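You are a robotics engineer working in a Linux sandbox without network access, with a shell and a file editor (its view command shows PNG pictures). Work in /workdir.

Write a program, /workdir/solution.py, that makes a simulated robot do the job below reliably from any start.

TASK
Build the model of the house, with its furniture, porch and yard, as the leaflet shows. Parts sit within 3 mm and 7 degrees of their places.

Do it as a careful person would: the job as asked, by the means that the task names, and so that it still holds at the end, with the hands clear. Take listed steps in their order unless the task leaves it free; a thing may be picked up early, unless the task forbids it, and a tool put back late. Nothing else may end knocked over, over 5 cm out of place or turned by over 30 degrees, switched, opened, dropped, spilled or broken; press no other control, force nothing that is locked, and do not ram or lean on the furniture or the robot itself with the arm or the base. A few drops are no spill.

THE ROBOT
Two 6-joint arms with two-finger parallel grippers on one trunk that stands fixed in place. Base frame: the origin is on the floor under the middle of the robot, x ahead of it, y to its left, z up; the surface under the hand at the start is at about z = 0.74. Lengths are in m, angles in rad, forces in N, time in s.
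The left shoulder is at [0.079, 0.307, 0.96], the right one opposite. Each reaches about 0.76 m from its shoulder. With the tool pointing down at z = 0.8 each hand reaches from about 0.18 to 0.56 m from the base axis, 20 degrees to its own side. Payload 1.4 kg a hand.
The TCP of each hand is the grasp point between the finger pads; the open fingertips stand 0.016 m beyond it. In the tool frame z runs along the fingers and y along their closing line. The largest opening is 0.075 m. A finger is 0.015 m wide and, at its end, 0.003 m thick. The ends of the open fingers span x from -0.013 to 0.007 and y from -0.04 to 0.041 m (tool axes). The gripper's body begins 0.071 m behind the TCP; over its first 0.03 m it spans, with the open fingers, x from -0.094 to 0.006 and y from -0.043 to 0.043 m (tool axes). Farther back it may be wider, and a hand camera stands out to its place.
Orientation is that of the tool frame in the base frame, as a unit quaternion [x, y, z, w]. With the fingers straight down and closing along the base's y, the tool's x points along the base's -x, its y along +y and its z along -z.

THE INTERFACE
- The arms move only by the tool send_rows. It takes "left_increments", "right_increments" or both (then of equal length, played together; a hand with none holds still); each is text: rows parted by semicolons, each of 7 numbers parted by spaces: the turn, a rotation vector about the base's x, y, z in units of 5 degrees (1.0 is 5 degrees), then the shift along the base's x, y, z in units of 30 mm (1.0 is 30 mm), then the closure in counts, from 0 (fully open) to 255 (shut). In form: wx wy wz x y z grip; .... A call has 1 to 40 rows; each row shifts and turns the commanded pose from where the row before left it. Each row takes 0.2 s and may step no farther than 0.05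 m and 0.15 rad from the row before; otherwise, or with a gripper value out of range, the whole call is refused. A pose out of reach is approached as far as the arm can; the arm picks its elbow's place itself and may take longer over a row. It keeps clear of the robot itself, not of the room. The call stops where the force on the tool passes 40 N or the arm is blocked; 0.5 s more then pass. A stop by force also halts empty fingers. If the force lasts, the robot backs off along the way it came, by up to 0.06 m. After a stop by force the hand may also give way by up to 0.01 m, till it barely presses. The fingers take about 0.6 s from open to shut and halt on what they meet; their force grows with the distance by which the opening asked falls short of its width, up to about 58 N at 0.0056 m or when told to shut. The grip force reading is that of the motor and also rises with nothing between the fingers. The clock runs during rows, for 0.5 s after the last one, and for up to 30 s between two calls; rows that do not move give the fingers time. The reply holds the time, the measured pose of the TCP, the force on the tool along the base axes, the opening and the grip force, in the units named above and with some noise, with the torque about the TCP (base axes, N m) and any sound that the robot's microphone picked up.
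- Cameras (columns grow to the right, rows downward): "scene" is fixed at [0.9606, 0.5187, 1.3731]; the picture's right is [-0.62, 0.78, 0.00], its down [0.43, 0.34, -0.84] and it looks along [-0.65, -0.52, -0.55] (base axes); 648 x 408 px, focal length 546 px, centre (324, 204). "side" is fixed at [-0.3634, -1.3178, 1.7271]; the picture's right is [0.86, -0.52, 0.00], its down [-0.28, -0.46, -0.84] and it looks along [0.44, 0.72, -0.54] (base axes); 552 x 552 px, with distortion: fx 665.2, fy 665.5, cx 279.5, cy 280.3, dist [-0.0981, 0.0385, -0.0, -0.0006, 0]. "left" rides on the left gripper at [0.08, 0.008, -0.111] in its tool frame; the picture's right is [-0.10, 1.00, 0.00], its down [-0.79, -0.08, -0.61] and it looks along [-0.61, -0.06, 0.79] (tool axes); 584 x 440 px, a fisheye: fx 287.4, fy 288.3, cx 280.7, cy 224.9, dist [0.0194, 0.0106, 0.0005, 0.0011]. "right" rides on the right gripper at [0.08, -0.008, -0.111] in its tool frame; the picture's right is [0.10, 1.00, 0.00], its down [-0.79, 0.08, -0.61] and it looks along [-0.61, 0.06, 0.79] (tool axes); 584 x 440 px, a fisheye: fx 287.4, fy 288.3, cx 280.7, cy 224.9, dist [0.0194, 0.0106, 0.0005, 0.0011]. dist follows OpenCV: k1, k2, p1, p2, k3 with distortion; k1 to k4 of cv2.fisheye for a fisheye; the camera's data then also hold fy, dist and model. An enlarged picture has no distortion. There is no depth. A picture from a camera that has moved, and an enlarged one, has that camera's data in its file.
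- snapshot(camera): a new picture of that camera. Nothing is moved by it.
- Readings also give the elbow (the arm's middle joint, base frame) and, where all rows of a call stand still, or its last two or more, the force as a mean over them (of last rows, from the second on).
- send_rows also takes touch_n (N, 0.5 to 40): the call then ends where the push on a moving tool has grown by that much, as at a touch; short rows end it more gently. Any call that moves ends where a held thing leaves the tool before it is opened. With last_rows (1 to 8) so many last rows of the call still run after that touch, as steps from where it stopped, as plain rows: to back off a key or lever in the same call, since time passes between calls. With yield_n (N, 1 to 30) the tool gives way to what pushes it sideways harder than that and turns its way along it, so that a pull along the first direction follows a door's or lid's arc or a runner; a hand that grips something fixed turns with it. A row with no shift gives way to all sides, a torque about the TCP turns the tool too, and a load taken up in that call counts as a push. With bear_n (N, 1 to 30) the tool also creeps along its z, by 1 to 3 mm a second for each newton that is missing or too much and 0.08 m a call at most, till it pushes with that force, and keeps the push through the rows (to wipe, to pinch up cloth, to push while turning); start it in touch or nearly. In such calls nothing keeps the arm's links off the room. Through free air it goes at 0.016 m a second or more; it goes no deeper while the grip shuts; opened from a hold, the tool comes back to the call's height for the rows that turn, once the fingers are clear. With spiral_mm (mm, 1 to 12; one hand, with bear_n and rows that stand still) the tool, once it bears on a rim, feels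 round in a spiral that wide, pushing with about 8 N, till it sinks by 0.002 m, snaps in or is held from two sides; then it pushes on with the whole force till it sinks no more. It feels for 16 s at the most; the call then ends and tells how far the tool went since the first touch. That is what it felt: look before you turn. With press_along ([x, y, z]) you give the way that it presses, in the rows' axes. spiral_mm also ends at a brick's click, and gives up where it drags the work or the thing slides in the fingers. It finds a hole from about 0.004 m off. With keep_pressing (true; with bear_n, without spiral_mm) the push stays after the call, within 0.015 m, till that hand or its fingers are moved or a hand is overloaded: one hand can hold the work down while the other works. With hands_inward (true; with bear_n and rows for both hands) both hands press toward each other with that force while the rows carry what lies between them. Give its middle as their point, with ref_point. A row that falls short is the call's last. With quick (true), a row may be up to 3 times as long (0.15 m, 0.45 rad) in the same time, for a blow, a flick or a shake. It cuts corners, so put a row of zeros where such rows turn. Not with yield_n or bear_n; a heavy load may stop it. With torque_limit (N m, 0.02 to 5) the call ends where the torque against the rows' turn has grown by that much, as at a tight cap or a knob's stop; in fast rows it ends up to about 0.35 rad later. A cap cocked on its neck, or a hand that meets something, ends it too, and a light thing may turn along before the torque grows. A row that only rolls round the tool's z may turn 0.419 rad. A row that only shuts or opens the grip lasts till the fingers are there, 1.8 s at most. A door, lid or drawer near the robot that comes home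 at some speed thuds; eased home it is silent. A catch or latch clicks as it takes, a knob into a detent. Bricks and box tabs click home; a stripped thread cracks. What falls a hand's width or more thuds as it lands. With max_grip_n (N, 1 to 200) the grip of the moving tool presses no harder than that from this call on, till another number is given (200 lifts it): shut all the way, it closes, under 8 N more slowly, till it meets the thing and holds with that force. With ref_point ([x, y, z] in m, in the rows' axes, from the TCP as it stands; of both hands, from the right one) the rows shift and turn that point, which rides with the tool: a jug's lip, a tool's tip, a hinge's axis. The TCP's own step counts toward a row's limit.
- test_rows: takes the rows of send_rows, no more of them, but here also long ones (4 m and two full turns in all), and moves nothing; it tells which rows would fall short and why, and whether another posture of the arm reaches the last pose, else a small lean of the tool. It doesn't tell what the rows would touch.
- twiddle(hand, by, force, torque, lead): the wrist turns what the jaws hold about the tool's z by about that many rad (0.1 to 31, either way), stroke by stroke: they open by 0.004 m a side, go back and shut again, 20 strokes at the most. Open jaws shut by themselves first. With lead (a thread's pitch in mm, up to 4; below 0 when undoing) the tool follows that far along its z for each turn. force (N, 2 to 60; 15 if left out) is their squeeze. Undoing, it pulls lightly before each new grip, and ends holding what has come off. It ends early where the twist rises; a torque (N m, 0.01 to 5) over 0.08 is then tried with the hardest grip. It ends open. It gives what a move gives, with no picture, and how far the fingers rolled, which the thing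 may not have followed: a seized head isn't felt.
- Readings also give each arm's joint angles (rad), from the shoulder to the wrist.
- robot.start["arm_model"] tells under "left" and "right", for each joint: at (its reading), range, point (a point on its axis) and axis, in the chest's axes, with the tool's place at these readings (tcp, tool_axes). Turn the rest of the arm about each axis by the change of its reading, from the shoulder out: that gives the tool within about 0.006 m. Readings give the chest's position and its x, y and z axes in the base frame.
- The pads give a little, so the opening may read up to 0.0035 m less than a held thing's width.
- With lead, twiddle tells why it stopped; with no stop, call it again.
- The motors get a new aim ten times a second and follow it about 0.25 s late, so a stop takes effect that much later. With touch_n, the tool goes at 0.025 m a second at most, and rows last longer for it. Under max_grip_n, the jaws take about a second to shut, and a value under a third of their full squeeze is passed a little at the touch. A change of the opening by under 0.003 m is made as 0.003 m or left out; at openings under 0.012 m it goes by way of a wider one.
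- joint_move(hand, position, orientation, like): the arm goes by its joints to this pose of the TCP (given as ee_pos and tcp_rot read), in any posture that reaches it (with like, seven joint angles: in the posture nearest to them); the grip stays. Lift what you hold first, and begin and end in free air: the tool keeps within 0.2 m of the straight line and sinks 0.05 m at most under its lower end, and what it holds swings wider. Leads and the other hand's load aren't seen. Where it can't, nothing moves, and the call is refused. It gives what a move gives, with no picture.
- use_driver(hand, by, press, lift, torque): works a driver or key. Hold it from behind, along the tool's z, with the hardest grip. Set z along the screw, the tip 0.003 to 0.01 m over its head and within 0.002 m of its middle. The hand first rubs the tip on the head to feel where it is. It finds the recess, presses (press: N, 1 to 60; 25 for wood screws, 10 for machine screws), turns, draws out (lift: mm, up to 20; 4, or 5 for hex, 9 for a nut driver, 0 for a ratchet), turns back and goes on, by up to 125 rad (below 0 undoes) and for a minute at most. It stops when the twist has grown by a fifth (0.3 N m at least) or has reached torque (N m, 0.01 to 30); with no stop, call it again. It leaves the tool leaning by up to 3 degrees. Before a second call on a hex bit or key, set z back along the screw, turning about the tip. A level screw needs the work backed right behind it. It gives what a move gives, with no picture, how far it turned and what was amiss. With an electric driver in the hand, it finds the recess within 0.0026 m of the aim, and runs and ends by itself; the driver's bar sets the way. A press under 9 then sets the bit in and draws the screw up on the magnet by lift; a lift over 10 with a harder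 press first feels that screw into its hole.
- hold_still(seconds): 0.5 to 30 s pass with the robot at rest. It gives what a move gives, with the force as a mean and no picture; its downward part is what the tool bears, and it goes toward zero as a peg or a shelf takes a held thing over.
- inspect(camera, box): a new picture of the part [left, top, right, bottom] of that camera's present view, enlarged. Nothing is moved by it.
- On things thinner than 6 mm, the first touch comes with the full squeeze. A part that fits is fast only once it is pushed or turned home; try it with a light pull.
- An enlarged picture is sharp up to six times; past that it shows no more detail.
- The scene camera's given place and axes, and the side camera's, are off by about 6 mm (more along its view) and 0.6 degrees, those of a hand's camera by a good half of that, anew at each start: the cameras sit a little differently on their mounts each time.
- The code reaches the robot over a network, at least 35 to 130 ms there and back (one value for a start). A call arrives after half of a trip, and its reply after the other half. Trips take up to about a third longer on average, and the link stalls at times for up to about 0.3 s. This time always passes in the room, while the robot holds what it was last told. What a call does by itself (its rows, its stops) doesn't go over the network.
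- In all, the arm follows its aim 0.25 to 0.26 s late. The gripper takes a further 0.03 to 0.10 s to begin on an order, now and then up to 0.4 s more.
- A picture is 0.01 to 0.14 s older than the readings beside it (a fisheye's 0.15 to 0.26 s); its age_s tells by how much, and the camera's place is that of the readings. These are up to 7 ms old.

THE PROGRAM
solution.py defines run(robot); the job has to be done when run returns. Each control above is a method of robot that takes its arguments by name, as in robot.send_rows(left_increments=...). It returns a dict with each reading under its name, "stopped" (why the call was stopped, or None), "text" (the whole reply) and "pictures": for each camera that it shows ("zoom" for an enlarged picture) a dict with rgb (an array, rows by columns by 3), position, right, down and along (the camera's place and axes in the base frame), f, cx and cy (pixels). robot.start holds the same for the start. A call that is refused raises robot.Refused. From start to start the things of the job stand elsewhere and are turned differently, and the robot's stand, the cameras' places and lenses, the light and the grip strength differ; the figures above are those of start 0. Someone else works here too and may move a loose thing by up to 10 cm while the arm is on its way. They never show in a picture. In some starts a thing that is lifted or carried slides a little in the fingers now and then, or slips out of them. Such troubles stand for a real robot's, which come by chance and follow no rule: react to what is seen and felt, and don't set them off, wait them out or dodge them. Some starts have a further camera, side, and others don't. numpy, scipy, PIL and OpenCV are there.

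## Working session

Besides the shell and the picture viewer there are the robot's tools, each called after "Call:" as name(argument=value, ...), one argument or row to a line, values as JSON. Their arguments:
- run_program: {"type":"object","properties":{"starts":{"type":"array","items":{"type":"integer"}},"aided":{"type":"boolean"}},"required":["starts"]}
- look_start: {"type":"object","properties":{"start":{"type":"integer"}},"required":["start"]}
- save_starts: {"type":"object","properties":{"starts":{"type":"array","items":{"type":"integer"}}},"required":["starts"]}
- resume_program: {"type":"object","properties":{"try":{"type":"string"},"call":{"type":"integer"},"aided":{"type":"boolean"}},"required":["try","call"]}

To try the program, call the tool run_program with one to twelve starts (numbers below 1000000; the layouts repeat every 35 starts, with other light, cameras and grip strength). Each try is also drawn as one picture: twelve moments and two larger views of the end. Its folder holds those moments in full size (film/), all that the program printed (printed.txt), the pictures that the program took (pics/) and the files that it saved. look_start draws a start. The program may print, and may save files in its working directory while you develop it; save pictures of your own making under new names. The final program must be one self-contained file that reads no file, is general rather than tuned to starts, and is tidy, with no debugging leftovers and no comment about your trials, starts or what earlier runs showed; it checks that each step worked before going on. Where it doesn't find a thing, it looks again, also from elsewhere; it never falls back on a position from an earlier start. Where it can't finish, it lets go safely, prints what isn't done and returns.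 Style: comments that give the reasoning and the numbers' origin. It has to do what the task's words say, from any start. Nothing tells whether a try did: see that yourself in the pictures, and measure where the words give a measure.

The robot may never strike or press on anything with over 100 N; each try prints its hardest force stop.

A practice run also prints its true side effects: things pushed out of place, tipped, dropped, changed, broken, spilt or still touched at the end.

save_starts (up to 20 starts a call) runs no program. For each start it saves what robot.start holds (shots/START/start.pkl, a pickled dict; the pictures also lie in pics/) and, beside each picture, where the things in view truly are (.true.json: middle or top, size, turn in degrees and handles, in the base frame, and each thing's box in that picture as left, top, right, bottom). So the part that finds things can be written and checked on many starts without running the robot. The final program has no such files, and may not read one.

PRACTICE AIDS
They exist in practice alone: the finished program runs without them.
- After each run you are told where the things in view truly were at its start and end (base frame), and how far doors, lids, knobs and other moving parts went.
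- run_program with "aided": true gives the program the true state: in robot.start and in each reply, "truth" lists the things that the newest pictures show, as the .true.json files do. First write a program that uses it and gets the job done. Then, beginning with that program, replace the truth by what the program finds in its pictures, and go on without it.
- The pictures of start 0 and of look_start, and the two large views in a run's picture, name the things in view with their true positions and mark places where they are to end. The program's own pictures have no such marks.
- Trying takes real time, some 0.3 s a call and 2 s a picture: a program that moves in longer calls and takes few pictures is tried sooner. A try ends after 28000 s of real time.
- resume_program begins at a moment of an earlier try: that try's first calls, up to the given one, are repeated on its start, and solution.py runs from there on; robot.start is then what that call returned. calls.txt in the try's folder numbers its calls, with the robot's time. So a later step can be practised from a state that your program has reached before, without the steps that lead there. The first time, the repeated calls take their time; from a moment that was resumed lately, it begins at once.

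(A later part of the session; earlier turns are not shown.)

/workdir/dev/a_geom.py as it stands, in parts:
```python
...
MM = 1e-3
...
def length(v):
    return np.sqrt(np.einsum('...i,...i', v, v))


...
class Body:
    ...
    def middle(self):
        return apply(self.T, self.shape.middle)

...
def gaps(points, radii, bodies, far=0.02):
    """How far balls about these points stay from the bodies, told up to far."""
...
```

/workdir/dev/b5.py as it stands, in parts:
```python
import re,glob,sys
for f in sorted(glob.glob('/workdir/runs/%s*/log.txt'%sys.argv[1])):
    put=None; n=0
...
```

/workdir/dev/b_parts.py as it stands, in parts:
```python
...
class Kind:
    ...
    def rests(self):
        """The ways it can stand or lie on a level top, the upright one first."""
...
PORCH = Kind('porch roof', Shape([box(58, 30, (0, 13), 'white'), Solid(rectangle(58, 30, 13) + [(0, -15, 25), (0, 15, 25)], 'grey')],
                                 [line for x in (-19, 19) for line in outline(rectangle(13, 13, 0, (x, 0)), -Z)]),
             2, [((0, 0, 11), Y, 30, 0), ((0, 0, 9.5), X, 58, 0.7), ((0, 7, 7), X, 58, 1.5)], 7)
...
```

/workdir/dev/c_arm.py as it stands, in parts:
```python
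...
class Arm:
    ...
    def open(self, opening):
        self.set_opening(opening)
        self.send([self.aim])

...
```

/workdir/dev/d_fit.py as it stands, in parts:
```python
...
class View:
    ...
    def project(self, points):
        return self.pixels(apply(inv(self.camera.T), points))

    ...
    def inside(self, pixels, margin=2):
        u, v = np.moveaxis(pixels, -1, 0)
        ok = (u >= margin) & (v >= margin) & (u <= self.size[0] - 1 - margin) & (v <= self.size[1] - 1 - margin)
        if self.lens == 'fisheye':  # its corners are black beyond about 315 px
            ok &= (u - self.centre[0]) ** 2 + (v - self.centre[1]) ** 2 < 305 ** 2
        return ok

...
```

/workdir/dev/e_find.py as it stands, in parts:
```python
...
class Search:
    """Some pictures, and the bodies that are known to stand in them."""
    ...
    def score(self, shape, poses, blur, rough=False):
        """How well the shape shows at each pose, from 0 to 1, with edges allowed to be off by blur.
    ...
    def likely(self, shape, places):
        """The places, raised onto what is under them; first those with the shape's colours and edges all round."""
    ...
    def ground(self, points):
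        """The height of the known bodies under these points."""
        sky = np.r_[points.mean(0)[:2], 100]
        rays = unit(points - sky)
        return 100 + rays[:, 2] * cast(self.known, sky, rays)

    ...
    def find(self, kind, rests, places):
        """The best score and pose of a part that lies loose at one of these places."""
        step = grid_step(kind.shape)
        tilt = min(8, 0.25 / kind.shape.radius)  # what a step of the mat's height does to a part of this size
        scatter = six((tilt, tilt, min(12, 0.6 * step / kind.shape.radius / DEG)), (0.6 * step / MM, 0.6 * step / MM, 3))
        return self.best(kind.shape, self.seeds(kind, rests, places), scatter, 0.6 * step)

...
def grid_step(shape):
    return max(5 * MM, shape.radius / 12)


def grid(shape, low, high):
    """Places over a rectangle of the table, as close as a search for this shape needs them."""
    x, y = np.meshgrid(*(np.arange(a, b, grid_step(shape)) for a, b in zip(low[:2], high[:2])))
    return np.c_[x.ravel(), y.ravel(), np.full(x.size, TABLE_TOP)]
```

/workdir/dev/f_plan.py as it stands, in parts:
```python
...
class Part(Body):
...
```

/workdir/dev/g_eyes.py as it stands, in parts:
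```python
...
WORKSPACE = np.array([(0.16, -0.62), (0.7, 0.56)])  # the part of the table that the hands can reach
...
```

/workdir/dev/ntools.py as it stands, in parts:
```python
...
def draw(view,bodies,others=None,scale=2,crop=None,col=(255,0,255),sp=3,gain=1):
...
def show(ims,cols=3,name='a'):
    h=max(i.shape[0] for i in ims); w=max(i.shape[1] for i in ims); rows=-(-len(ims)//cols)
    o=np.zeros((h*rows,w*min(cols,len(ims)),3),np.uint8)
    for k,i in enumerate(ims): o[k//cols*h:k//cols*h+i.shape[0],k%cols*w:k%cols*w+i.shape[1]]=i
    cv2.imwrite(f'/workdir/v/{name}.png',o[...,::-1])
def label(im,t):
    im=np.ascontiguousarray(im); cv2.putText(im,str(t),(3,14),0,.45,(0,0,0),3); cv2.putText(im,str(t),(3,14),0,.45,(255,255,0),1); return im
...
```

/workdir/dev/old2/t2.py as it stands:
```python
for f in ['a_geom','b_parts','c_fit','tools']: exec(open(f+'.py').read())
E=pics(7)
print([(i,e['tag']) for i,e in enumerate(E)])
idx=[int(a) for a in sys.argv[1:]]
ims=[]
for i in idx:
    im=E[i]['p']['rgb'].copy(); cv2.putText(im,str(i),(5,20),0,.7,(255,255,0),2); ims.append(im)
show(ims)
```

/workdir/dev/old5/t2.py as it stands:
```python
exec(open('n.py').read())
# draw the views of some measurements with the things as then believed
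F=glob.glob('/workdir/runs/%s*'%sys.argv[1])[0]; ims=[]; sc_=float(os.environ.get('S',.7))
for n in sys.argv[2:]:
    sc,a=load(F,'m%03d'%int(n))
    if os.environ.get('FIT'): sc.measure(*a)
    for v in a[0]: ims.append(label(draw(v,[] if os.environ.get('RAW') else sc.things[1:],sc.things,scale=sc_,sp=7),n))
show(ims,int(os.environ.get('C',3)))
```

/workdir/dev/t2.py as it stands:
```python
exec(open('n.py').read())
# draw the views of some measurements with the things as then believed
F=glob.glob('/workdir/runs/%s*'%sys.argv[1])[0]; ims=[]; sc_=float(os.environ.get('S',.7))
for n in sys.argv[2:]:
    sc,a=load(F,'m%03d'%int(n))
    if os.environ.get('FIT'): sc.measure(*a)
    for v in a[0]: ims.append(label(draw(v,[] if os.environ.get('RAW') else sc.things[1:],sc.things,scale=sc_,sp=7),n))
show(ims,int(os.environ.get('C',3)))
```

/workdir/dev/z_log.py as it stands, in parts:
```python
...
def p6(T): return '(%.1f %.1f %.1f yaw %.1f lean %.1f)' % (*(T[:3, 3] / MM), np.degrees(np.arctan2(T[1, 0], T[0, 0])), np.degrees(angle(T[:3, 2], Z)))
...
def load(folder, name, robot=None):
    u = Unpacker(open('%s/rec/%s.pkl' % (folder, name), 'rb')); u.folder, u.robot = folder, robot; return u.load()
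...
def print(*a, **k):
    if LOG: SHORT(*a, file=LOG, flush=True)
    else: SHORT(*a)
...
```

```bash
cd /workdir/dev; cat n.py; cat > c1.py <<'E'
exec(open('n.py').read())
F=glob.glob('/workdir/runs/%s*'%sys.argv[1])[0]
sc,a=load(F,'find1'); views=a[0]
search=Search(views,sc.things)
kind=PORCH
places=grid(kind.shape,*WORKSPACE)
places=places[(search.ground(places)<a[3])&(gaps(places+Z*.02,0,[sc.leaflet])>0)]
pl=search.likely(kind.shape,places)
tp=np.array([.486+.003,.340+.005])
d=length(pl[:,:2]-tp)
print(len(pl),'ranks near truth',np.flatnonzero(d<.008), 'step',grid_step(kind.shape))
t=time.time()
s,T=search.find(kind,kind.rests[:1],pl[d<.012]); print(s,p6(T))
for i in range(4):
    s,T2=search.find(kind,kind.rests[:1],pl[:700]); print(s,p6(T2),time.time()-t)
s,T2=search.find(kind,kind.rests[:1],pl[700:3500]); print(s,p6(T2),time.time()-t)
b=Part(kind,T)
ims=[]
for v in views:
    px=v.project(b.middle[None])[0]
    if v.inside(px[None])[0]:
        ims.append(label(draw(v,[b],sc.things+[b],scale=3,crop=(px[0]-50,px[1]-50,px[0]+50,px[1]+50),sp=5),'%.2f'%Search([v],sc.things).score(kind.shape,T[None],.7*MM)[0]))
show(ims,4)
E
python3 c1.py 027_start51
```

```text
import os
for f in ['a_geom','b_parts','c_arm','d_fit','e_find','f_plan','g_eyes','h_build','z_log','ntools']:
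    if os.path.exists('/workdir/dev/'+f+'.py'): exec(compile(open('/workdir/dev/'+f+'.py').read(),f+'.py','exec'))
20100 ranks near truth [2208 2403 2490 2802 2853 3223 3265 3323 3467] step 0.005
  find porch roof 1 19 0.44 (489.2 345.3 748.7 yaw 5.7 lean 2.8) 1.0s
0.44479975832555313 (489.2 345.3 748.7 yaw 5.7 lean 2.8)
  find porch roof 1 700 0.21 (631.4 -32.7 746.1 yaw 98.7 lean 15.6) 1.0s
0.20833158903550522 (631.4 -32.7 746.1 yaw 98.7 lean 15.6) 2.035548448562622
  find porch roof 1 700 0.19 (629.7 -33.7 749.2 yaw 93.2 lean 18.1) 1.0s
0.19416492364421195 (629.7 -33.7 749.2 yaw 93.2 lean 18.1) 3.0290164947509766
  find porch roof 1 700 0.21 (631.8 -32.4 744.8 yaw 85.2 lean 5.2) 0.9s
0.2134043025662886 (631.8 -32.4 744.8 yaw 85.2 lean 5.2) 3.951657772064209
  find porch roof 1 700 0.22 (620.7 -193.2 748.3 yaw 81.6 lean 13.3) 0.9s
0.22364396553707228 (620.7 -193.2 748.3 yaw 81.6 lean 13.3) 4.8864967823028564
  find porch roof 1 2800 0.44 (489.2 345.2 748.8 yaw 5.7 lean 2.7) 1.5s
0.4449248424755769 (489.2 345.2 748.8 yaw 5.7 lean 2.7) 6.381374835968018
```

```bash
cd /workdir/runs; cat > ../dev/c2.py <<'E'
import re,glob,collections,sys
D=collections.defaultdict(list)
for f in sorted(glob.glob('/workdir/runs/02[4-9]*/log.txt')+glob.glob('/workdir/runs/03*/log.txt')):
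    L=open(f).read().split('\n'); cur=None
    for i,l in enumerate(L):
        m=re.match(r'\s+near (.*) (\d\.\d\d) \((.*?)\)',l)
        if m: cur=(m[1],float(m[2]),m[3])
        if cur and re.match(r'\s+(there|NOT THERE)',l):
            if 'seated' not in l: D[cur[0]].append((cur[1],f.split('/')[3],cur[2],l.strip()))
            cur=None
for k,v in D.items():
    v.sort(); print(k,len(v),' '.join('%.2f'%x[0] for x in v if x[0]<.5))
    if len(sys.argv)>1:
      for x in v:
        if .27<x[0]<.45 and 'start51' not in x[1]: print('     ',x)
E
python3 ../dev/c2.py 1
```

```text
roof 35 0.13 0.41 0.47 0.48 0.49 0.49
      (0.41, '024_start0', '409.1 -263.1 761.1 yaw 83.5 lean 9.4', 'there')
upper floor 37 0.35 0.36 0.44 0.49
      (0.35, '025_start0', '229.8 -316.2 755.3 yaw -89.7 lean 0.8', 'there')
      (0.36, '027_start36', '225.6 -318.3 757.7 yaw -90.1 lean 0.3', 'there')
      (0.44, '024_start0', '368.0 -38.3 833.3 yaw -93.2 lean 0.2', 'there')
porch roof 84 0.25 0.26 0.27 0.27 0.28 0.29 0.29 0.29 0.29 0.29 0.29 0.29 0.30 0.30 0.30 0.30 0.30 0.30 0.31 0.33 0.34 0.35 0.42 0.49 0.49 0.49
      (0.42, '026_start3', '450.6 440.8 741.7 yaw 82.7 lean 0.2', 'there')
table 38 0.28 0.34 0.40 0.46 0.47 0.47 0.48 0.48 0.49 0.49
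      (0.28, '025_start2', '249.0 526.8 744.5 yaw 37.2 lean 11.9', 'NOT THERE')
      (0.34, '025_start2', '245.7 431.0 752.8 yaw 89.2 lean 77.1', 'there')
      (0.4, '024_start6', '296.0 397.0 757.7 yaw 67.2 lean 0.3', 'there')
bed 34 0.12 0.45 0.47 0.47 0.48
sofa 42 0.29 0.30 0.31 0.31 0.33 0.34 0.34 0.37 0.39 0.39 0.45 0.46 0.47 0.47 0.47 0.48 0.49 0.49 0.49 0.49
      (0.29, '025_start20', '476.1 430.3 747.2 yaw 50.3 lean 33.9', 'there')
      (0.3, '025_start20', '475.5 434.7 741.8 yaw -129.9 lean 15.8', 'there')
      (0.31, '025_start19', '500.1 430.8 740.0 yaw 172.7 lean 9.3', 'there')
      (0.31, '026_start23', '543.5 365.5 752.9 yaw -142.2 lean 15.2', 'there')
      (0.33, '024_start5', '469.2 382.3 748.5 yaw -159.0 lean 1.5', 'there')
      (0.34, '025_start19', '498.0 424.7 746.5 yaw -8.2 lean 20.8', 'there')
      (0.34, '025_start20', '472.2 438.3 746.6 yaw 58.4 lean 45.6', 'there')
      (0.37, '025_start20', '476.1 434.7 751.4 yaw 61.3 lean 2.0', 'there')
      (0.39, '025_start5', '471.3 385.3 748.0 yaw -158.6 lean 1.9', 'there')
      (0.39, '026_start28', '499.7 436.2 748.0 yaw 157.7 lean 0.2', 'there')
chimney pot 25 0.21 0.22 0.35 0.37 0.42 0.44 0.45 0.46 0.49 0.49
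      (0.35, '027_start68', '299.8 -412.5 758.4 yaw 120.3 lean 90.7', 'there')
      (0.37, '025_start5', '282.9 -458.5 756.0 yaw -2.4 lean 82.9', 'there')
      (0.42, '026_start28', '328.9 -308.9 757.7 yaw -34.3 lean 2.4', 'there')
      (0.44, '025_start11', '281.4 -456.4 756.0 yaw -24.2 lean 2.5', 'there')
long blue wall 20 0.03 0.07 0.10 0.12 0.31 0.32 0.33 0.33 0.34 0.35 0.36 0.36 0.38 0.38 0.49 0.49
      (0.31, '024_start0', '465.9 -54.3 766.2 yaw 60.1 lean 103.3', 'there')
      (0.32, '024_start0', '466.1 -53.7 767.2 yaw 60.2 lean 103.0', 'there')
      (0.33, '024_start0', '466.4 -53.7 767.1 yaw 60.3 lean 103.0', 'there')
      (0.33, '024_start0', '466.4 -53.7 767.4 yaw 60.3 lean 103.2', 'there')
      (0.34, '024_start0', '466.4 -53.9 767.4 yaw 60.2 lean 103.0', 'there')
      (0.35, '024_start0', '466.4 -53.9 767.2 yaw 60.2 lean 103.0', 'there')
      (0.36, '024_start0', '465.8 -53.6 767.2 yaw 60.2 lean 103.1', 'there')
      (0.36, '024_start0', '466.0 -53.7 767.2 yaw 60.2 lean 103.1', 'there')
      (0.38, '024_start0', '465.3 -54.8 767.2 yaw 60.1 lean 103.3', 'there')
      (0.38, '024_start0', '466.5 -53.7 767.2 yaw 60.4 lean 103.5', 'there')
short blue wall 5 0.08 0.35 0.44 0.48
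      (0.35, '027_start49', '382.0 -112.4 843.1 yaw -2.9 lean 11.1', 'there')
      (0.44, '024_start0', '373.1 33.1 843.9 yaw -3.4 lean 0.5', 'there')
short brick wall 1 0.34
      (0.34, '024_start0', '370.6 24.4 771.6 yaw -3.2 lean 9.3', 'there')
tree 22 
doorway wall 1 
sign 5 0.29 0.31 0.31 0.33 0.34
      (0.29, '026_start35', '193.6 -422.1 762.2 yaw 89.6 lean 0.4', 'there')
      (0.31, '026_start3', '194.2 -439.5 760.9 yaw 90.4 lean 0.7', 'there')
      (0.31, '026_start3', '194.3 -438.9 760.7 yaw 90.3 lean 0.5', 'there')
      (0.33, '026_start3', '194.4 -439.4 760.9 yaw 90.5 lean 0.4', 'there')
      (0.34, '026_start35', '192.2 -423.2 761.2 yaw 88.7 lean 0.7', 'there')
```

```bash
cd /workdir/dev; cat b_parts.py
```

```text
# ----------------------------------------------------------------------------------------------
# The kit. All sizes were measured in enlarged pictures. A part's origin lies in the plane on
# which it comes to sit; its peg is below that. The front of the house is toward -y.
# ----------------------------------------------------------------------------------------------

PEG = 7.5         # mm; every peg, tab and plinth is about this long
MAT = 9           # mm; the mat's thickness
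LAWN = 22         # mm; the base's thickness
TABLE_TOP = 0.74  # from the task's text; the arms are calibrated to the kit, so it needn't be exact


def peg(x, y, colour='tan', top=0, depth=PEG):
    """Pegs and holes both have 1 mm chamfers, so a peg finds its hole from 2 mm off."""
    return Solid(rectangle(x, y, top) + rectangle(x, y, 1 - depth) + rectangle(x - 2, y - 2, -depth), colour)


def storey_lines(z, y):
    """A storey's beige floor and the rims of its four wall slots."""
    return [line for s in (-1, 1) for size, centre in (((116.6, 8.5), (0, y + 52 * s)), ((8.5, 63), (72 * s, y)))
            for line in outline(rectangle(*size, z, centre))]


def base_shape():
    lines = storey_lines(0, 28)
    for x, y, centre in ((154.4, 114.4, (0, 28)), (46.6, 20.6, (-28, 40)), (24.6, 46.6, (32, 28)),
                         (12.5, 12.5, (-19, -52)), (12.5, 12.5, (19, -52)), (14.3, 7.3, (88, -70))):
        lines += outline(rectangle(x, y, 0, centre))
    for centre in ((-101, -66), (108, 62)):
        lines += outline(circle(10, 0, centre, 8))
    for s in (-1, 1):
        lines += outline([(32.1 * s, -29, 0), (32.1 * s, -68.2, 0), (11 * s, -68.2, 0), (11 * s, -100, 0)], Z, False)
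    return Shape([box(260, 200, (-LAWN, 0), 'green')], lines,
                 [((-131, -101, -23), (131, 101, -1), None), ((-77, -29, -1), (77, 85, 1), 'beige'),
                  ((-32, -100, -1), (32, -29, 1), None)])


def wall_shape(long, colour, windows, door):
    """windows are the panes' (middle, width, sill), each in a frame of 2 mm; door is the width of a doorway."""
    openings = [(x - w / 2 - rim, x + w / 2 + rim, sill - rim, 49.7 + rim) for x, w, sill in windows for rim in (0, 1.9)]
    openings += [(-door / 2, door / 2, 2, 48)] * (door > 0)
    lines = [line for a, b, low, high in openings for s in (-1, 1)
             for line in outline([(a, 3 * s, low), (b, 3 * s, low), (b, 3 * s, high), (a, 3 * s, high)], Y * s)]
    patches = [((a - 1, -4, low - 1), (b + 1, 4, high + 1), None) for a, b, low, high in openings]
    return Shape([box(150 if long else 96, 6, (0, 62), colour), peg(114 if long else 60, 6)], lines, patches)


def roof_shape():
    slabs = [Solid([(x, s * y, z) for x in (-86.2, 86.2) for y, z in ((0, 41.1), (1.6, 43.6), (64.3, 0.3), (65.9, 2.8))], 'slate')
             for s in (-1, 1)]
    return Shape(slabs + [Solid(rectangle(154.4, 128.6, 0) + [(-77.2, 0, 41), (77.2, 0, 41)], 'blue'),
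                          box(23.8, 23.8, (25, 72.2), 'chimney'),
                          Solid(rectangle(136, 96, 0) + rectangle(131, 91, -PEG), 'tan')],
                 outline(circle(11.8, 72.2, n=8)))


def tray_shape():
    """The mat with the two wall racks and the strip for the small parts, which are fixed on it."""
    holders = [box((x - a / 2, x + a / 2), (y - b / 2, y + b / 2), (0, 12), 'tan')
               for x, y, a, b in ((-62.5, 250, 165, 140), (110, 252.5, 84, 165), (10, -390, 300, 31))]
    return Shape([box((-175, 185), 900, (-MAT, 0), 'grey')] + holders)


class Kind:
    """A sort of part.

    turns: how many ways round it fits its seat. depth: how far (mm) it sinks into it.
    holds: (point to pinch, closing axis, width, cost); a hold nearer the middle costs less.
    """
    PINCH = 9 * MM  # the fingers pinch this far beyond the TCP

    def __init__(self, name, shape, turns, holds, depth=PEG, stands=True):
        self.name, self.shape, self.holds, self.depth, self.stands = name, shape, holds, depth * MM, stands
        self.turns = at(yaw=np.arange(turns) * 360 / turns)
        self.drop = (3.5 if stands else 1.5) * MM  # from how far above its seat it falls into it safely

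    def grasps(self):
        """The tool's poses in the part's frame that keep the hand clear of it; their widths and costs."""
        poses, widths, costs = [], [], []
        for point, axis, width, cost in self.holds:
            for closing in (axis, -axis):
                along = -Z if abs(axis[2]) < 0.5 else Y
                R = np.c_[np.cross(closing, along), closing, along] @ about(1, np.arange(0, 360, 10) * DEG)
                tools = pose(R, np.multiply(point, MM) - self.PINCH * R[:, :, 2])
                body = [Body(self.shape, np.eye(4))]
                wide = gaps(apply(tools, hand_points(width * MM + 12 * MM)), HAND_RADII, body).min(1)
                shut = gaps(apply(tools, hand_points(width * MM + 2 * MM)), 0, body).min(1)
                tools = tools[(wide > 0) & (shut > 0)]
                poses, widths, costs = poses + list(tools), widths + [width * MM] * len(tools), costs + [cost] * len(tools)
        return np.array(poses), np.array(widths), np.array(costs)

    def rests(self):
        """The ways it can stand or lie on a level top, the upright one first."""
        hull = ConvexHull(self.shape.corners)
        centre = np.average([s.corners.mean(0) for s in self.shape.solids], 0,
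                            [ConvexHull(s.corners).volume for s in self.shape.solids])
        normals = [-Z]
        for plane in hull.equations:
            foot = centre - plane[:3] * (plane[:3] @ centre + plane[3] + 0.02 * MM)
            balanced = (hull.equations[:, :3] @ foot + hull.equations[:, 3]).max() < 0
            if balanced and all(angle(self.turns[:, :3, :3] @ plane[:3], n).min() > 12 * DEG for n in normals):
                normals.append(plane[:3])
        rotations = [Rotation.align_vectors([-Z], [n])[0].as_matrix() for n in normals]
        return [pose(R, -(R @ self.shape.middle) * (1, 1, 0) - Z * (self.shape.corners @ R[2]).min()) for R in rotations]


def wall_kind(name, long, colour, windows, door=0):
    end = 75 if long else 48
    holds = [((x, 0, 46), Y, 6, x / 50) for x in np.arange(0, end - 15, 14 if long else 13)] + [((0, 0, 54), Y, 6, 1)]
    # For a wall that lies flat: across its height, at an end where there is no tab.
    holds += [((end - 9, y, 31), Z, 62, 3) for y in (-2.5, 2.5)]
    return Kind(name, wall_shape(long, colour, windows, door), 2, holds, stands=False)


SOFA = Kind('sofa', Shape([peg(44, 18, 'sofa'), box(49.6, 24, (0, 10.7), 'sofa'), box(49.6, (5, 12), (10.7, 21.5), 'sofa'),
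                           box((-24.8, -19.8), (-12, 5), (10.7, 15.6), 'sofa'), box((19.8, 24.8), (-12, 5), (10.7, 15.6), 'sofa')]),
            1, [((0, 0, 9), Y, 24, 0.3), ((0, 1, 9.5), X, 49.6, 0), ((0, 7, 12), X, 49.6, 1), ((0, -5, 6), X, 49.6, 1)])
TABLE = Kind('table', Shape([peg(22, 44), box(24, 46, (0, 2), 'rug'), box(25.6, 49.4, (13, 21.7), 'brown'),
                             box(18, (-18, -14), (2, 13), 'brown'), box(18, (14, 18), (2, 13), 'brown')]),
             2, [((0, 0, 18), X, 25.6, 0), ((0, 0, 18), Y, 49.4, 0.3), ((6, 0, 17), Y, 49.4, 1)])
BED = Kind('bed', Shape([peg(24, 42), box(27.6, (-23.8, 21), (0, 11.6), 'yellow'), box(27.6, (21, 24.5), (0, 21.3), 'brown'),
                         box(18, (10, 19), (11.6, 15), 'white')]),
           1, [((0, 0, 9), X, 27.6, 0), ((0, 0.3, 9), Y, 48.3, 0.3), ((-7, 0.3, 7), Y, 48.3, 1), ((7, 0.3, 7), Y, 48.3, 1)])
DOOR_WALL = wall_kind('doorway wall', True, 'brick', ((-48, 22, 20), (48, 22, 20)), 20)
LONG_BRICK = wall_kind('long brick wall', True, 'brick', ((-52, 16, 20), (0, 40, 3.7), (52, 16, 20)))
SHORT_BRICK = wall_kind('short brick wall', False, 'brick', ((-22, 18, 20), (22, 18, 20)))
LONG_BLUE = wall_kind('long blue wall', True, 'blue', ((-48, 18, 20), (0, 18, 20), (48, 18, 20)))
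SHORT_BLUE = wall_kind('short blue wall', False, 'blue', ((0, 24, 20),))
COLUMN = Kind('column', Shape([Solid(rectangle(8, 8, 56) + rectangle(10, 10, 55) + rectangle(10, 10, -7) + rectangle(8, 8, -8), 'white')]),
              4, [((0, 0, 36), X, 10, 0), ((0, 0, 46), X, 10, 0.3), ((0, 0, 4), X, 10, 2)], 8, False)
PORCH = Kind('porch roof', Shape([box(58, 30, (0, 13), 'white'), Solid(rectangle(58, 30, 13) + [(0, -15, 25), (0, 15, 25)], 'grey')],
                                 [line for x in (-19, 19) for line in outline(rectangle(13, 13, 0, (x, 0)), -Z)]),
             2, [((0, 0, 11), Y, 30, 0), ((0, 0, 9.5), X, 58, 0.7), ((0, 7, 7), X, 58, 1.5)], 7)
SIGN = Kind('sign', Shape([peg(12, 5, 'white', 16, 8), box(36, 5.4, (16, 40), 'red')]),
            2, [((0, 0, 28), Y, 5.4, 0), ((0, 0, 30), X, 36, 1), ((0, 1.5, 28), X, 36, 2), ((0, 0, 0), X, 12, 2)], 8, False)
TREE = Kind('tree', Shape([lathe(((6, -8), (8, -7), (8, 12)), 'trunk', n=12),
                           lathe(((14, 12), (26, 16), (25, 36), (18, 50), (4, 58)), 'leaf')]),
            16, [((0, 0, 28), X, 25.5, 0), ((0, 0, 1), X, 8, 2)], 8, False)
POT = Kind('chimney pot', Shape([lathe(((8, -6.5), (10, -5.5), (10, 0)), 'orange', n=12), lathe(((14.7, 0), (14.9, 20)), 'orange')]),
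           16, [((0, 0, 11), X, 14.8, 0)], 6.5, False)
FLOOR = Kind('upper floor', Shape([box(158, 118, (0, 11), 'white'), box(21.8, 31.8, (11, 60.8), 'white'),
                                   Solid(rectangle(136, 96, 0) + rectangle(131, 91, -PEG), 'tan')],
                                  storey_lines(11, 0) + outline(rectangle(136, 96, 11)) + outline(rectangle(26.5, 44.4, 11, (42, 0))),
                                  [((-68, -48, 10), (68, 48, 12), 'beige'), ((28, -23, 10), (56, 23, 12), None)]),
             1, [((0, 0, 42), X, 21.8, 0), ((0, 0, 42), Y, 31.6, 0)])
ROOF = Kind('roof', roof_shape(), 2, [((0, 0, 59), X, 24, 0), ((0, 0, 59), Y, 24, 0)])
BASE = Kind('lawn base', base_shape(), 1, [])
TRAY = Kind('mat', tray_shape(), 1, [])

# The leaflet's steps: the part, what it is put on, and where on that. A long wall's -y points out of the house.
STEPS = ((SOFA, BASE, at(-28, 40)), (TABLE, BASE, at(32, 28)),
         (DOOR_WALL, BASE, at(0, -24)), (LONG_BRICK, BASE, at(0, 80, 0, 180)),
         (SHORT_BRICK, BASE, at(72, 28, 0, 90)), (SHORT_BRICK, BASE, at(-72, 28, 0, -90)),
         (COLUMN, BASE, at(-19, -52)), (COLUMN, BASE, at(19, -52)), (PORCH, BASE, at(0, -52, 49.6)),
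         (SIGN, BASE, at(88, -70)), (TREE, BASE, at(-101, -66)), (TREE, BASE, at(108, 62)),
         (FLOOR, BASE, at(0, 28, 62)), (BED, FLOOR, at(42, 0, 11)),
         (LONG_BLUE, FLOOR, at(0, -52, 11)), (LONG_BLUE, FLOOR, at(0, 52, 11, 180)),
         (SHORT_BLUE, FLOOR, at(72, 0, 11, 90)), (SHORT_BLUE, FLOOR, at(-72, 0, 11, -90)),
         (ROOF, FLOOR, at(0, 0, 73)), (POT, ROOF, at(0, 0, 72.2)))

# A short wall goes down between the long ones before its tab comes to the slot. It has only 1 mm
# of room at each end there, so the long ones are set toward the outer sides of their slots.
GATES = dict.fromkeys((SHORT_BRICK, SHORT_BLUE), (62 * MM, PEG * MM))
BIAS = dict.fromkeys((DOOR_WALL, LONG_BRICK, LONG_BLUE), at(y=-0.6))

# The holders on the mat: the kinds that fit each, and where they stand in it.
SLOTS = ([((DOOR_WALL, LONG_BRICK, LONG_BLUE), at(x, 250, 12, 90)) for x in (-130, -85, -40, 5)]
         + [((SHORT_BRICK, SHORT_BLUE), at(110, y, 12)) for y in (185, 230, 275, 320)]
         + [((kind,), at(x, -390, 12, 90)) for kind, x in
            ((SIGN, -125.5), (COLUMN, -70), (TREE, -15), (POT, 35), (TREE, 85), (COLUMN, 140))])

# Before its walls are told apart, the mat is fitted with a plain wall in each rack's slot.
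LOADED_TRAY = Shape(TRAY.shape.solids + [Solid(apply(T, kinds[0].shape.solids[0].corners) / MM) for kinds, T in SLOTS[:8]])

# The leaflet is an A3 sheet with five panels in each of three rows; it leans back beyond the mat's far edge.
SHEET = Shape([box((0, 1), 420, (0, 297), 'white')],
              [line for y in np.linspace(-200, 200, 6) for line in outline([(0, y, 8), (0, y, 269)], -X, False)]
              + [line for z in np.linspace(8, 269, 4) for line in outline([(0, -200, z), (0, 200, z)], -X, False)])
SHEET_LEAN = pose(about(1, 30 * DEG))


def leaflet_shape(spare):
    """The sheet and its stand, with this much room to spare at each end."""
    return Shape([Solid([(x, y, z) for y in (-210 - spare, 210 + spare) for x, z in ((-12, 0), (145, 272), (250, 272), (250, 0))])])
```

```bash
cd /workdir/dev; ./pl 027_start49 640 1345 | uniq | cut -c1-220 | head -90
```

```text
P645 l long_blue L10 m 0.3 0.3 [-0.3 0.1 -0.3 -1.8 -0.6 10.1] [0.7 0 0 -0.4 0.6 0 ] [0.3 0.1 0.2 0.6 0.1 0.1]
T670 l long_blue L20 shut 5.3 32.5 [0 -0.2 0 0.4 0 0.1]
P680 l long_blue L20 m 0.8 0.2 [0 0.1 0 -0.8 0.2 8.8] [-0.2 0 0.2 0 0.2 3.6] [-0.2 0 0.1 -0.3 -0.1 0 ]
T703 l short_blu L40 shut 5.3 32.6 [0 -0.2 0.1 0.2 0.5 0.7]
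P712 l short_blu L40 m 0.9 0.5 [0.3 -0.2 0.1 0.4 1 10.5] [-0.3 0.4 -0.1 -0.2 0.1 2 ] [-0.4 0 0.3 0.3 -0.4 -0.3]
T754 l short_blu L20 shut 5.3 32.4 [0 -0.1 -0.1 0.3 0 0 ]
P765 l short_blu L20 m 0.8 0.5 [0.3 0 0.2 -0.8 0 13.1] [0 0.2 -0.1 0.3 0 1.9] [-0.4 0.2 0 0 -0.1 0.1]
INSPECT c790
T808 r roof L19 shut 23.8 32.3 [0 -0.2 0.1 0.3 0.2 -0.3]
P815 r roof L20 m 0.6 0.5 [0.4 -0.5 0.4 0.4 0 12.2] [0.2 -0.2 -0.2 0.9 0 2.9] [0.4 -0.2 0.2 0.5 -0.6 -0.1]
INSPECT c833
  confirm long_bric 0.53 [-0.6 1.8 0.8 -1.1 -3.2 0.4] there seated
T857 r chimney_p L20 shut 14.7 31.2 [0.1 0.1 0 0.3 -0.1 -0.6]
P865 r chimney_p L20 [-1.4 1.1 0.2 1.5 3 9.1] [-0.6 1 0.2 0.7 2.3 7.5] [0 -0.1 0 1.3 1.6 11.4]
  ! c927 step 19 the chimney pot did not go in
P927 r chimney_p SPOT L36 m 1.9 4.0 [-0.8 -3.1 0.2 0.4 -0.6 10.9] [0.1 0.1 0.1 0.5 0.5 2.6] [-0.5 4 -4.2 -2.1 0.8 -0.4]
INSPECT c951
  confirm roof 0.55 [0.2 -0.3 -0.5 9.2 -8.7 -0.3] there
  confirm upper_flo 0.37 [-0.7 0.6 -179.9 2 0.3 -1.3] there seated
  confirm short_bri 0.47 [1.2 0 -0.6 -0.1 -0.4 0.4] there seated
  confirm upper_flo 0.36 [-0.3 0.5 -179.5 0.3 0.6 -1.5] there seated
RESEAT c1006 upper_flo 2.7 0.2 m 2.7 0.2
  confirm upper_flo 0.35 [0.3 -0.5 179.6 0.5 -0.6 -0.1] there seated
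RESEAT c1015 upper_flo 2.6 0.4 m 2.6 0.4
  confirm upper_flo 0.38 [-1.2 1.2 -179.7 0.5 0.3 -1.8] there seated
RESEAT c1024 upper_flo 2.7 0.2 m 2.7 0.2
  confirm bed 0.22 [18.9 7.8 -5.9 -10.3 -9.8 5.7] there seated
RESEAT c1039 bed 3.7 0.9 m 3.7 0.9
INSPECT c1039
  confirm long_bric 0.47 [0.1 1.7 0 0.3 -0.2 0.7] there seated
  confirm long_blue 0.46 [0.2 8.6 0.9 0.6 -0.3 -0.1] there seated
  confirm short_blu 0.35 [9.3 -1.2 -3.9 1.2 0.4 -1 ] there
  confirm bed 0.07 [-15 32.1 36.8 0.2 -8 2.8] there seated
RESEAT c1094 bed 3.3 0.9 m 3.3 0.9
  confirm bed 0.12 [20.2 12.6 -161.6 14.4 -5.5 3.9] there seated
RESEAT c1107 bed 3.3 0.9 m 3.3 0.9
  confirm long_blue 0.52 [-5.3 1 -8.9 10.6 -0.8 -11.3] there seated
RESEAT c1116 long_blue 7.6 8.8 m 7.6 8.8
T1116 r roof L21 shut 23.8 32.2 [0 0 0.1 0.1 -0.1 0 ]
P1124 r roof SPOT L20 m 1.1 0.1 [0 0.6 -0.5 -3.3 -1.1 20.2] [0.2 0.1 0 0.2 0.1 3.7] [0 0.1 -0.1 -1.1 -0.2 -0.3]
  confirm long_blue 0.58 [0.3 -1.4 0.6 -0.7 0.6 0.6] there seated
RESEAT c1150 long_blue 6.5 7.3 shut 5.3 30.8 [0.1 0 -0.2 0.4 0.3 -0.1] m 1.5 0.3 [7.6 -0.3 -0.1 -0.4 -0.3 0.5] [7.6 -0.1 0 -0.2 -0.1 0.6] [-0.1 0 -0.3 -0.2 0.2 0.1]
T1167 r short_blu L14 shut 5.3 32.8 [0 -0.1 0.1 -0.2 -0.2 -0.4]
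P1176 r short_blu L10 m 1.1 0.4 [0.1 0.3 -0.1 -0.5 0 11.6] [0.3 -0.1 -0.2 -0.2 0 0.4] [0.2 -0.4 -0.1 -0.1 0 0.1]
  confirm short_blu 0.46 [1.3 -1.1 0.4 -0.2 0.8 -0.7] there seated
INSPECT c1214
T1230 r roof L20 shut 23.8 33.1 [0 0.2 0.2 -0.3 0 -0.7]
P1238 r roof L20 m 0.5 0.2 [0.3 -0.2 0.3 -0.5 -1 11.3] [-0.1 -0.2 -0.1 0.7 -0.9 2.2] [0.2 -0.1 0 0.6 -1 -0.2]
INSPECT c1258
T1274 r chimney_p L16 shut 14.7 30.9 [0 0 -0.1 0.6 -0.3 -0.5]
P1283 r chimney_p L20 [-1.3 1.3 0.3 -1.3 -0.6 9.3] [0.9 -0.2 -0.2 -0.2 0.2 9.9] [0 -0.4 -0.1 -0.2 0.6 12.7]
  ! c1336 step 20 the chimney pot did not go in
  ! c1336 step 20 no grasp brings the chimney pot to its place
```

```bash
cd /workdir/dev; ./lg 027_start49 857 927 | cut -c1-190 | head -120
```

```text
  m179 c857 p[282] ok 0.4s lawn_base 0.65/179 | cam[0 -0.1 -0.1 0 -0.2 0.2]
  near long brick wall 0.53 (429.7 -45.6 771.7 yaw 90.5 lean 0.8) [-0.6 1.8 0.8 -1.1 -3.2 0.4] 0.5s
   refit long_bric 0.71 [0 1.3 0.3 -0.7 -0.2 -0.3] misfit 0.3 0.3
   refit long_bric 0.67 [0 -0.2 0 0.1 -0.1 0.2] misfit 2.8 0.8
  there seated
STEP c857 t1702 mem 906
 TAKE c857 right chimney_p (370.6 -432.9 761.2 yaw 90.1 lean 0.1) width 14.8 lean 20 [0 0 11]
   travel right 1 3.6s [0 0.1 -0.3 -2.9 -0.9 -4.2]
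  m180 c859 p[283] ok 0.5s chimney_p 0.55/48 | cam[0.2 0 -0.1 -0.1 0.1 -0.3] chimney_p[-0.7 -0.6 4.5 -1.6 0.3 3.2]
   fix c860 8 [0.3 0.4 -1.5 -1.1 -1.5 -3.3] lead [9 -8 -6 -2 7 2] F [0 0 -1]
   glide c861 35 [-0.2 -0.3 0 0.5 -1.2 2.6] lead [11 9 -1 -11 7 3] F [0 0 1]
   fix c862 5 [-0.2 -0.3 0.1 1.2 -0.7 1.9] lead [10 12 0 -10 6 7] F [0 0 1]
   fix c863 2 [0 0.1 0.1 -0.3 0.9 -0.4] lead [7 10 -2 -9 4 6] F [-4 3 2]
   shut 14.7 31.2 [0.1 0.1 0 0.3 -0.1 -0.6]
   glide c865 18 [0 -0.1 0 -0.3 0.1 -1.4] lead [9 -4 -9 3 5 7] F [-2 2 1]
STEP c865 t1713 mem 906
 PUT c865 right chimney_p seat (377.6 -43.1 978.5 yaw 90.3 lean 0.3) lean 20
   travel right 3 6.8s [0 0 0 -0.5 0.8 -1.3]
   travel left 4 8.4s [0.2 -0.7 0.2 -0.5 -0.2 1.6]
   locate 0.41 -> 0.69 [0 -0.1 -0.2 0.3 1.3 2.1]
  m181 c874 p[284, 285] ok 0.7s lawn_base 0.63/48 chimney_p 0.59/77 | cam[-0.2 0.1 0.1 -0.3 0.6 -1.8] cam[-0.4 -0.3 0.1 0.3 0 1.8] chimney_p[0.1 -1.2 0 3.1 -0.4 -4.6]
     rel [1 -0.4 0.3 1.3 1.4 24.6]
   glide c875 14 [0.4 0.3 0.1 -0.3 -0.3 0.9] lead [-9 -2 1 -11 1 -10] F [1 2 1]
  m182 c877 p[286, 287] ok 1.4s lawn_base 0.62/44 chimney_p 0.61/70 | cam[-0.2 0 0.1 -0.1 -0.1 -0.7] cam[-0.1 0.1 0 -0.1 0.2 0.3] chimney_p[-0.2 -4.2 -0.1 -1.1 -0.4 -0.7]
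     rel [4.2 -1.6 0.1 -0.5 1.7 10.8]
   fix c878 1 [0.5 1.2 -0.1 0.5 -0.8 1 ] lead [-7 -2 4 -13 3 -9] F [1 1 1]
   fix c879 2 [0 0.3 0.1 0.4 -0.3 -0.4] lead [-7 -3 2 -12 0 -7] F [1 1 1]
   glide c880 9 [0 -0.9 -0.3 2.1 -0.1 5.9] lead [-7 -1 15 -20 -14 -11] F [1 1 2]
   glide c881 4 [0 -0.6 -0.1 0.5 0.6 1.4] lead [-11 -1 -4 -2 -14 -18] F [-1 0 0]
  m183 c883 p[288, 289] ok 0.7s lawn_base 0.62/30 chimney_p 0.62/56 | cam[-0.2 0 0.1 -0.5 0.5 -1 ] cam[0 0 0 -0.1 0.3 0.3] chimney_p[0.1 0.7 0.2 0.3 -0.5 -0.1]
     rel [-1.1 0 -0.1 0.8 0 11.1]
   glide c884 10 [0 -0.8 0.2 0.3 1.5 5.3] lead [-14 10 13 -16 -26 -18] F [-2 -2 0]
   glide c885 4 [0.1 -0.1 0.1 0.6 0.5 -0.6] lead [-12 8 -8 2 -15 -14] F [-2 -1 -1]
   locate 0.42 -> 0.68 [0 0 -0.1 0.3 -0.2 1.4]
  m184 c887 p[290, 291] ok 1.0s lawn_base 0.61/36 chimney_p 0.62/57 | cam[-0.1 -0.1 0.1 -0.5 0.1 0.4] cam[0 0 0 0 0.2 0.1] chimney_p[0.2 5.1 0.2 2.8 -0.6 -1.1]
     rel [-5.3 1.9 0.3 -0.3 -1.4 12.6]
   fix c888 2 [-0.5 -1.3 -0.2 1.2 0.9 1.5] lead [-14 0 5 -6 -17 -20] F [1 3 0]
   fix c889 2 [-0.1 -0.4 -0.1 -0.2 0.6 -0.4] lead [-15 -6 2 -3 -17 -21] F [1 3 1]
   glide c890 9 [0.6 -1 0.2 2.1 -0.2 7.3] lead [-13 9 12 -7 -25 -14] F [-1 2 3]
   glide c891 3 [0 0.1 0.3 1 0.1 0.5] lead [-10 2 4 -5 -15 -7] F [0 0 0]
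   locate 0.56 -> 0.60 [0 0 0 0 0 0]
  m185 c893 p[292, 293] ok 1.6s lawn_base 0.40/45 chimney_p 0.58/68 | cam[-0.3 0.1 0 0.2 0.1 -1.5] cam[0 -0.1 0 0.1 0.1 0.3] chimney_p[0.4 -5.8 0.2 -3.2 -0.6 1.3]
     rel [5.5 -2.1 0.4 0.5 1.1 7.1]
   fix c894 3 [1.1 1.7 -0.4 -0.2 -1.5 -1.9] lead [-8 -2 0 -5 -2 -11] F [-3 -5 -4]
   fix c895 2 [0.1 0.5 0 -0.3 -0.6 -0.5] lead [-9 6 1 -8 -3 -10] F [0 -2 0]
   glide c896 9 [0 -0.7 0 2.1 -0.4 5.4] lead [-7 10 13 -16 -12 -6] F [2 2 3]
   glide c897 5 [-0.2 -0.3 0 -0.1 -0.4 -1 ] lead [-11 7 -14 6 -14 -12] F [0 -2 -1]
  m186 c899 p[294, 295] ok 0.6s lawn_base 0.63/33 chimney_p 0.60/58 | cam[-0.1 -0.1 0.2 -0.6 0.3 0.5] cam[0 0.1 0 0 0.2 -0.1] chimney_p[0 -13.1 0 -3.1 -0.5 -3.3]
     rel [11.9 -4.4 0.3 1.3 5.1 11.6]
   fix c900 3 [1.3 3.5 -0.3 -0.3 0.6 2.4] lead [-8 -7 13 -21 -2 -14] F [2 2 1]
   fix c901 3 [0.6 0.4 -0.1 1 0.1 2.3] lead [-7 -2 10 -13 -7 -12] F [0 1 1]
   fix c902 3 [0.1 -0.4 0 1.1 0 1.8] lead [-7 11 7 -7 -15 -10] F [0 1 2]
   fix c903 2 [0.1 -0.2 0.1 -0.2 0.5 0.9] lead [-9 11 5 1 -22 -12] F [0 -1 -1]
   locate 0.12 -> 0.71 [0 0.1 0.1 -6.3 1.3 -0.7]
   locate 0.23 -> 0.56 [0 0 0 0 0 0]
  m187 c905 p[296, 297] ok 0.9s chimney_p 0.66/47 | cam[-0.1 0.3 0.3 -1.3 1.3 -1.1] cam[0 0.1 -0.1 -0.2 0 -0.1] chimney_p[-0.2 2 0 -0.1 -0.4 1.3]
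     rel [-1.4 1.1 0.2 1.5 3 9.1]
   fix c906 4 [-0.7 0.2 0.2 -2.7 0.3 -2.5] lead [-12 -1 -1 -7 -16 -16] F [0 1 1]
   fix c907 4 [-0.2 0.4 0.1 -1.2 -0.2 -2.6] lead [-12 -2 -5 -12 -9 -13] F [-1 0 0]
   fix c908 3 [0.3 0 -0.1 0.1 1 0.6] lead [-12 -2 0 -12 -2 -14] F [0 -1 0]
   fix c909 1 [0.2 -0.1 0 0.5 0.7 1 ] lead [-12 -3 9 -13 -3 -17] F [0 -1 0]
   glide c910 11 [0 -1.7 -0.1 3.8 0.3 6.4] lead [-12 9 16 -7 -29 -15] F [-1 0 3]
   glide c911 5 [-0.4 -0.1 0 1.1 -0.6 -1.3] lead [-9 -7 0 -3 -14 -11] F [0 0 -1]
   locate 0.15 -> 0.71 [0.1 -0.1 0.1 -7.2 2 -0.1]
   locate 0.25 -> 0.63 [0 0 0 0 0 0]
  m188 c913 p[298, 299] ok 0.8s chimney_p 0.65/48 | cam[-0.2 0.3 0.3 -1.2 1.4 -1.5] cam[0 0 -0.1 -0.2 0.1 -0.1] chimney_p[-0.2 0.7 0 0.2 -0.4 0.2]
     rel [-0.6 1 0.2 0.7 2.3 7.5]
   fix c914 4 [-0.5 0 0.1 -0.6 -0.7 -2.7] lead [-11 -6 -7 1 -14 -11] F [-1 0 -1]
   fix c915 3 [0 -0.1 -0.1 -0.2 -0.1 2.4] lead [-12 -4 2 -10 -14 -14] F [3 4 2]
   fix c916 2 [0.1 -0.2 -0.1 0 0.1 -0.3] lead [-13 1 3 -11 -15 -19] F [0 1 0]
   glide c917 9 [0.3 -0.8 -0.1 2.1 0.5 6 ] lead [-12 9 14 -15 -26 -17] F [0 1 3]
   glide c918 4 [-0.1 0 0 0.8 -0.3 1.2] lead [-10 1 2 -8 -13 -13] F [0 -2 -1]
   locate 0.04 -> 0.71 [0.3 -0.5 -0.4 -2.1 1.1 1.3]
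  m189 c920 p[300, 301] ok 0.6s chimney_p 0.67/43 | cam[0 0.2 0.2 -1 1.1 -0.8] cam[0 0 0 0 0.1 0.2] chimney_p[-0.2 0.2 0 0.3 -0.4 -0.2]
     rel [0 -0.1 0 1.3 1.6 11.4]
   fix c921 2 [0.2 -0.1 -0.1 -0.6 0.9 1 ] lead [-13 -1 11 -17 -11 -20] F [0 -1 1]
   fix c922 1 [0.2 -0.1 -0.2 -0.5 0.7 1.1] lead [-15 -2 15 -20 -10 -25] F [0 1 2]
   fix c923 1 [0.1 -0.2 0.3 1.1 0.8 0.7] lead [-14 0 12 -12 -13 -15] F [0 2 1]
   fix c924 1 [0.2 -0.3 -0.1 0.9 0.2 0.6] lead [-14 6 10 -2 -17 -13] F [0 0 2]
   glide c925 10 [-0.2 -1 -0.2 2.1 -1.7 5.7] lead [-10 17 18 -14 -33 -11] F [0 2 4]
   glide c926 5 [-0.8 0 -0.2 0.4 -3.1 -2.4] lead [-12 6 -2 -5 -24 -14] F [0 0 2]
   glide c927 14 [-0.1 0.5 0 -0.7 0.4 -3.4] lead [-12 -5 -5 -4 -16 -16] F [0 0 0]
TROUBLE c927 step 19 the chimney pot did not go in
STEP c927 t1833 mem 906
 PUT c927 right chimney_p SPOT (371.1 -432.8 760.6 yaw 90.2 lean 0.1) lean 36
   travel right 4 8.0s [0 0 -0.2 0.9 -0.8 -0.4]
   travel left 3 6.7s [0.3 0 -0.3 -2.1 1.5 -1.6]
   fixed 0.68 [0.7 0.1 0 0.5 -6.5 -3.9]
   locate 0.57 -> 0.62 [0 0 0 0 0 0]
   fixed 0.68 [0.2 0 0 0.5 -2.2 0.4]
```

```bash
cd /workdir/dev; S=.75 FIT=1 C=4 python3 t2.py 027_start49 182 183 185 186 | tail -3
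```

```text
   locate 0.56 -> 0.60 [ 0. -0.  0.  0.  0.  0.]
  m3 c0 p[-1, -1] ok 1.0s lawn_base 0.40/45 chimney_p 0.57/68 | cam[-0.24  0.03  0.    0.18  0.01 -1.23] cam[-0.04 -0.06  0.02  0.14  0.08  0.27] chimney_p[ 0.15 -4.94  0.09 -2.89 -0.52  1.36]
  m4 c0 p[-1, -1] ok 0.6s lawn_base 0.63/33 chimney_p 0.59/58 | cam[-0.12 -0.11  0.17 -0.62  0.33  0.41] cam[ 0.04  0.05  0.04 -0.01  0.2  -0.05] chimney_p[ -0.11 -11.87  -0.02  -2.91  -0.43  -2.86]
```

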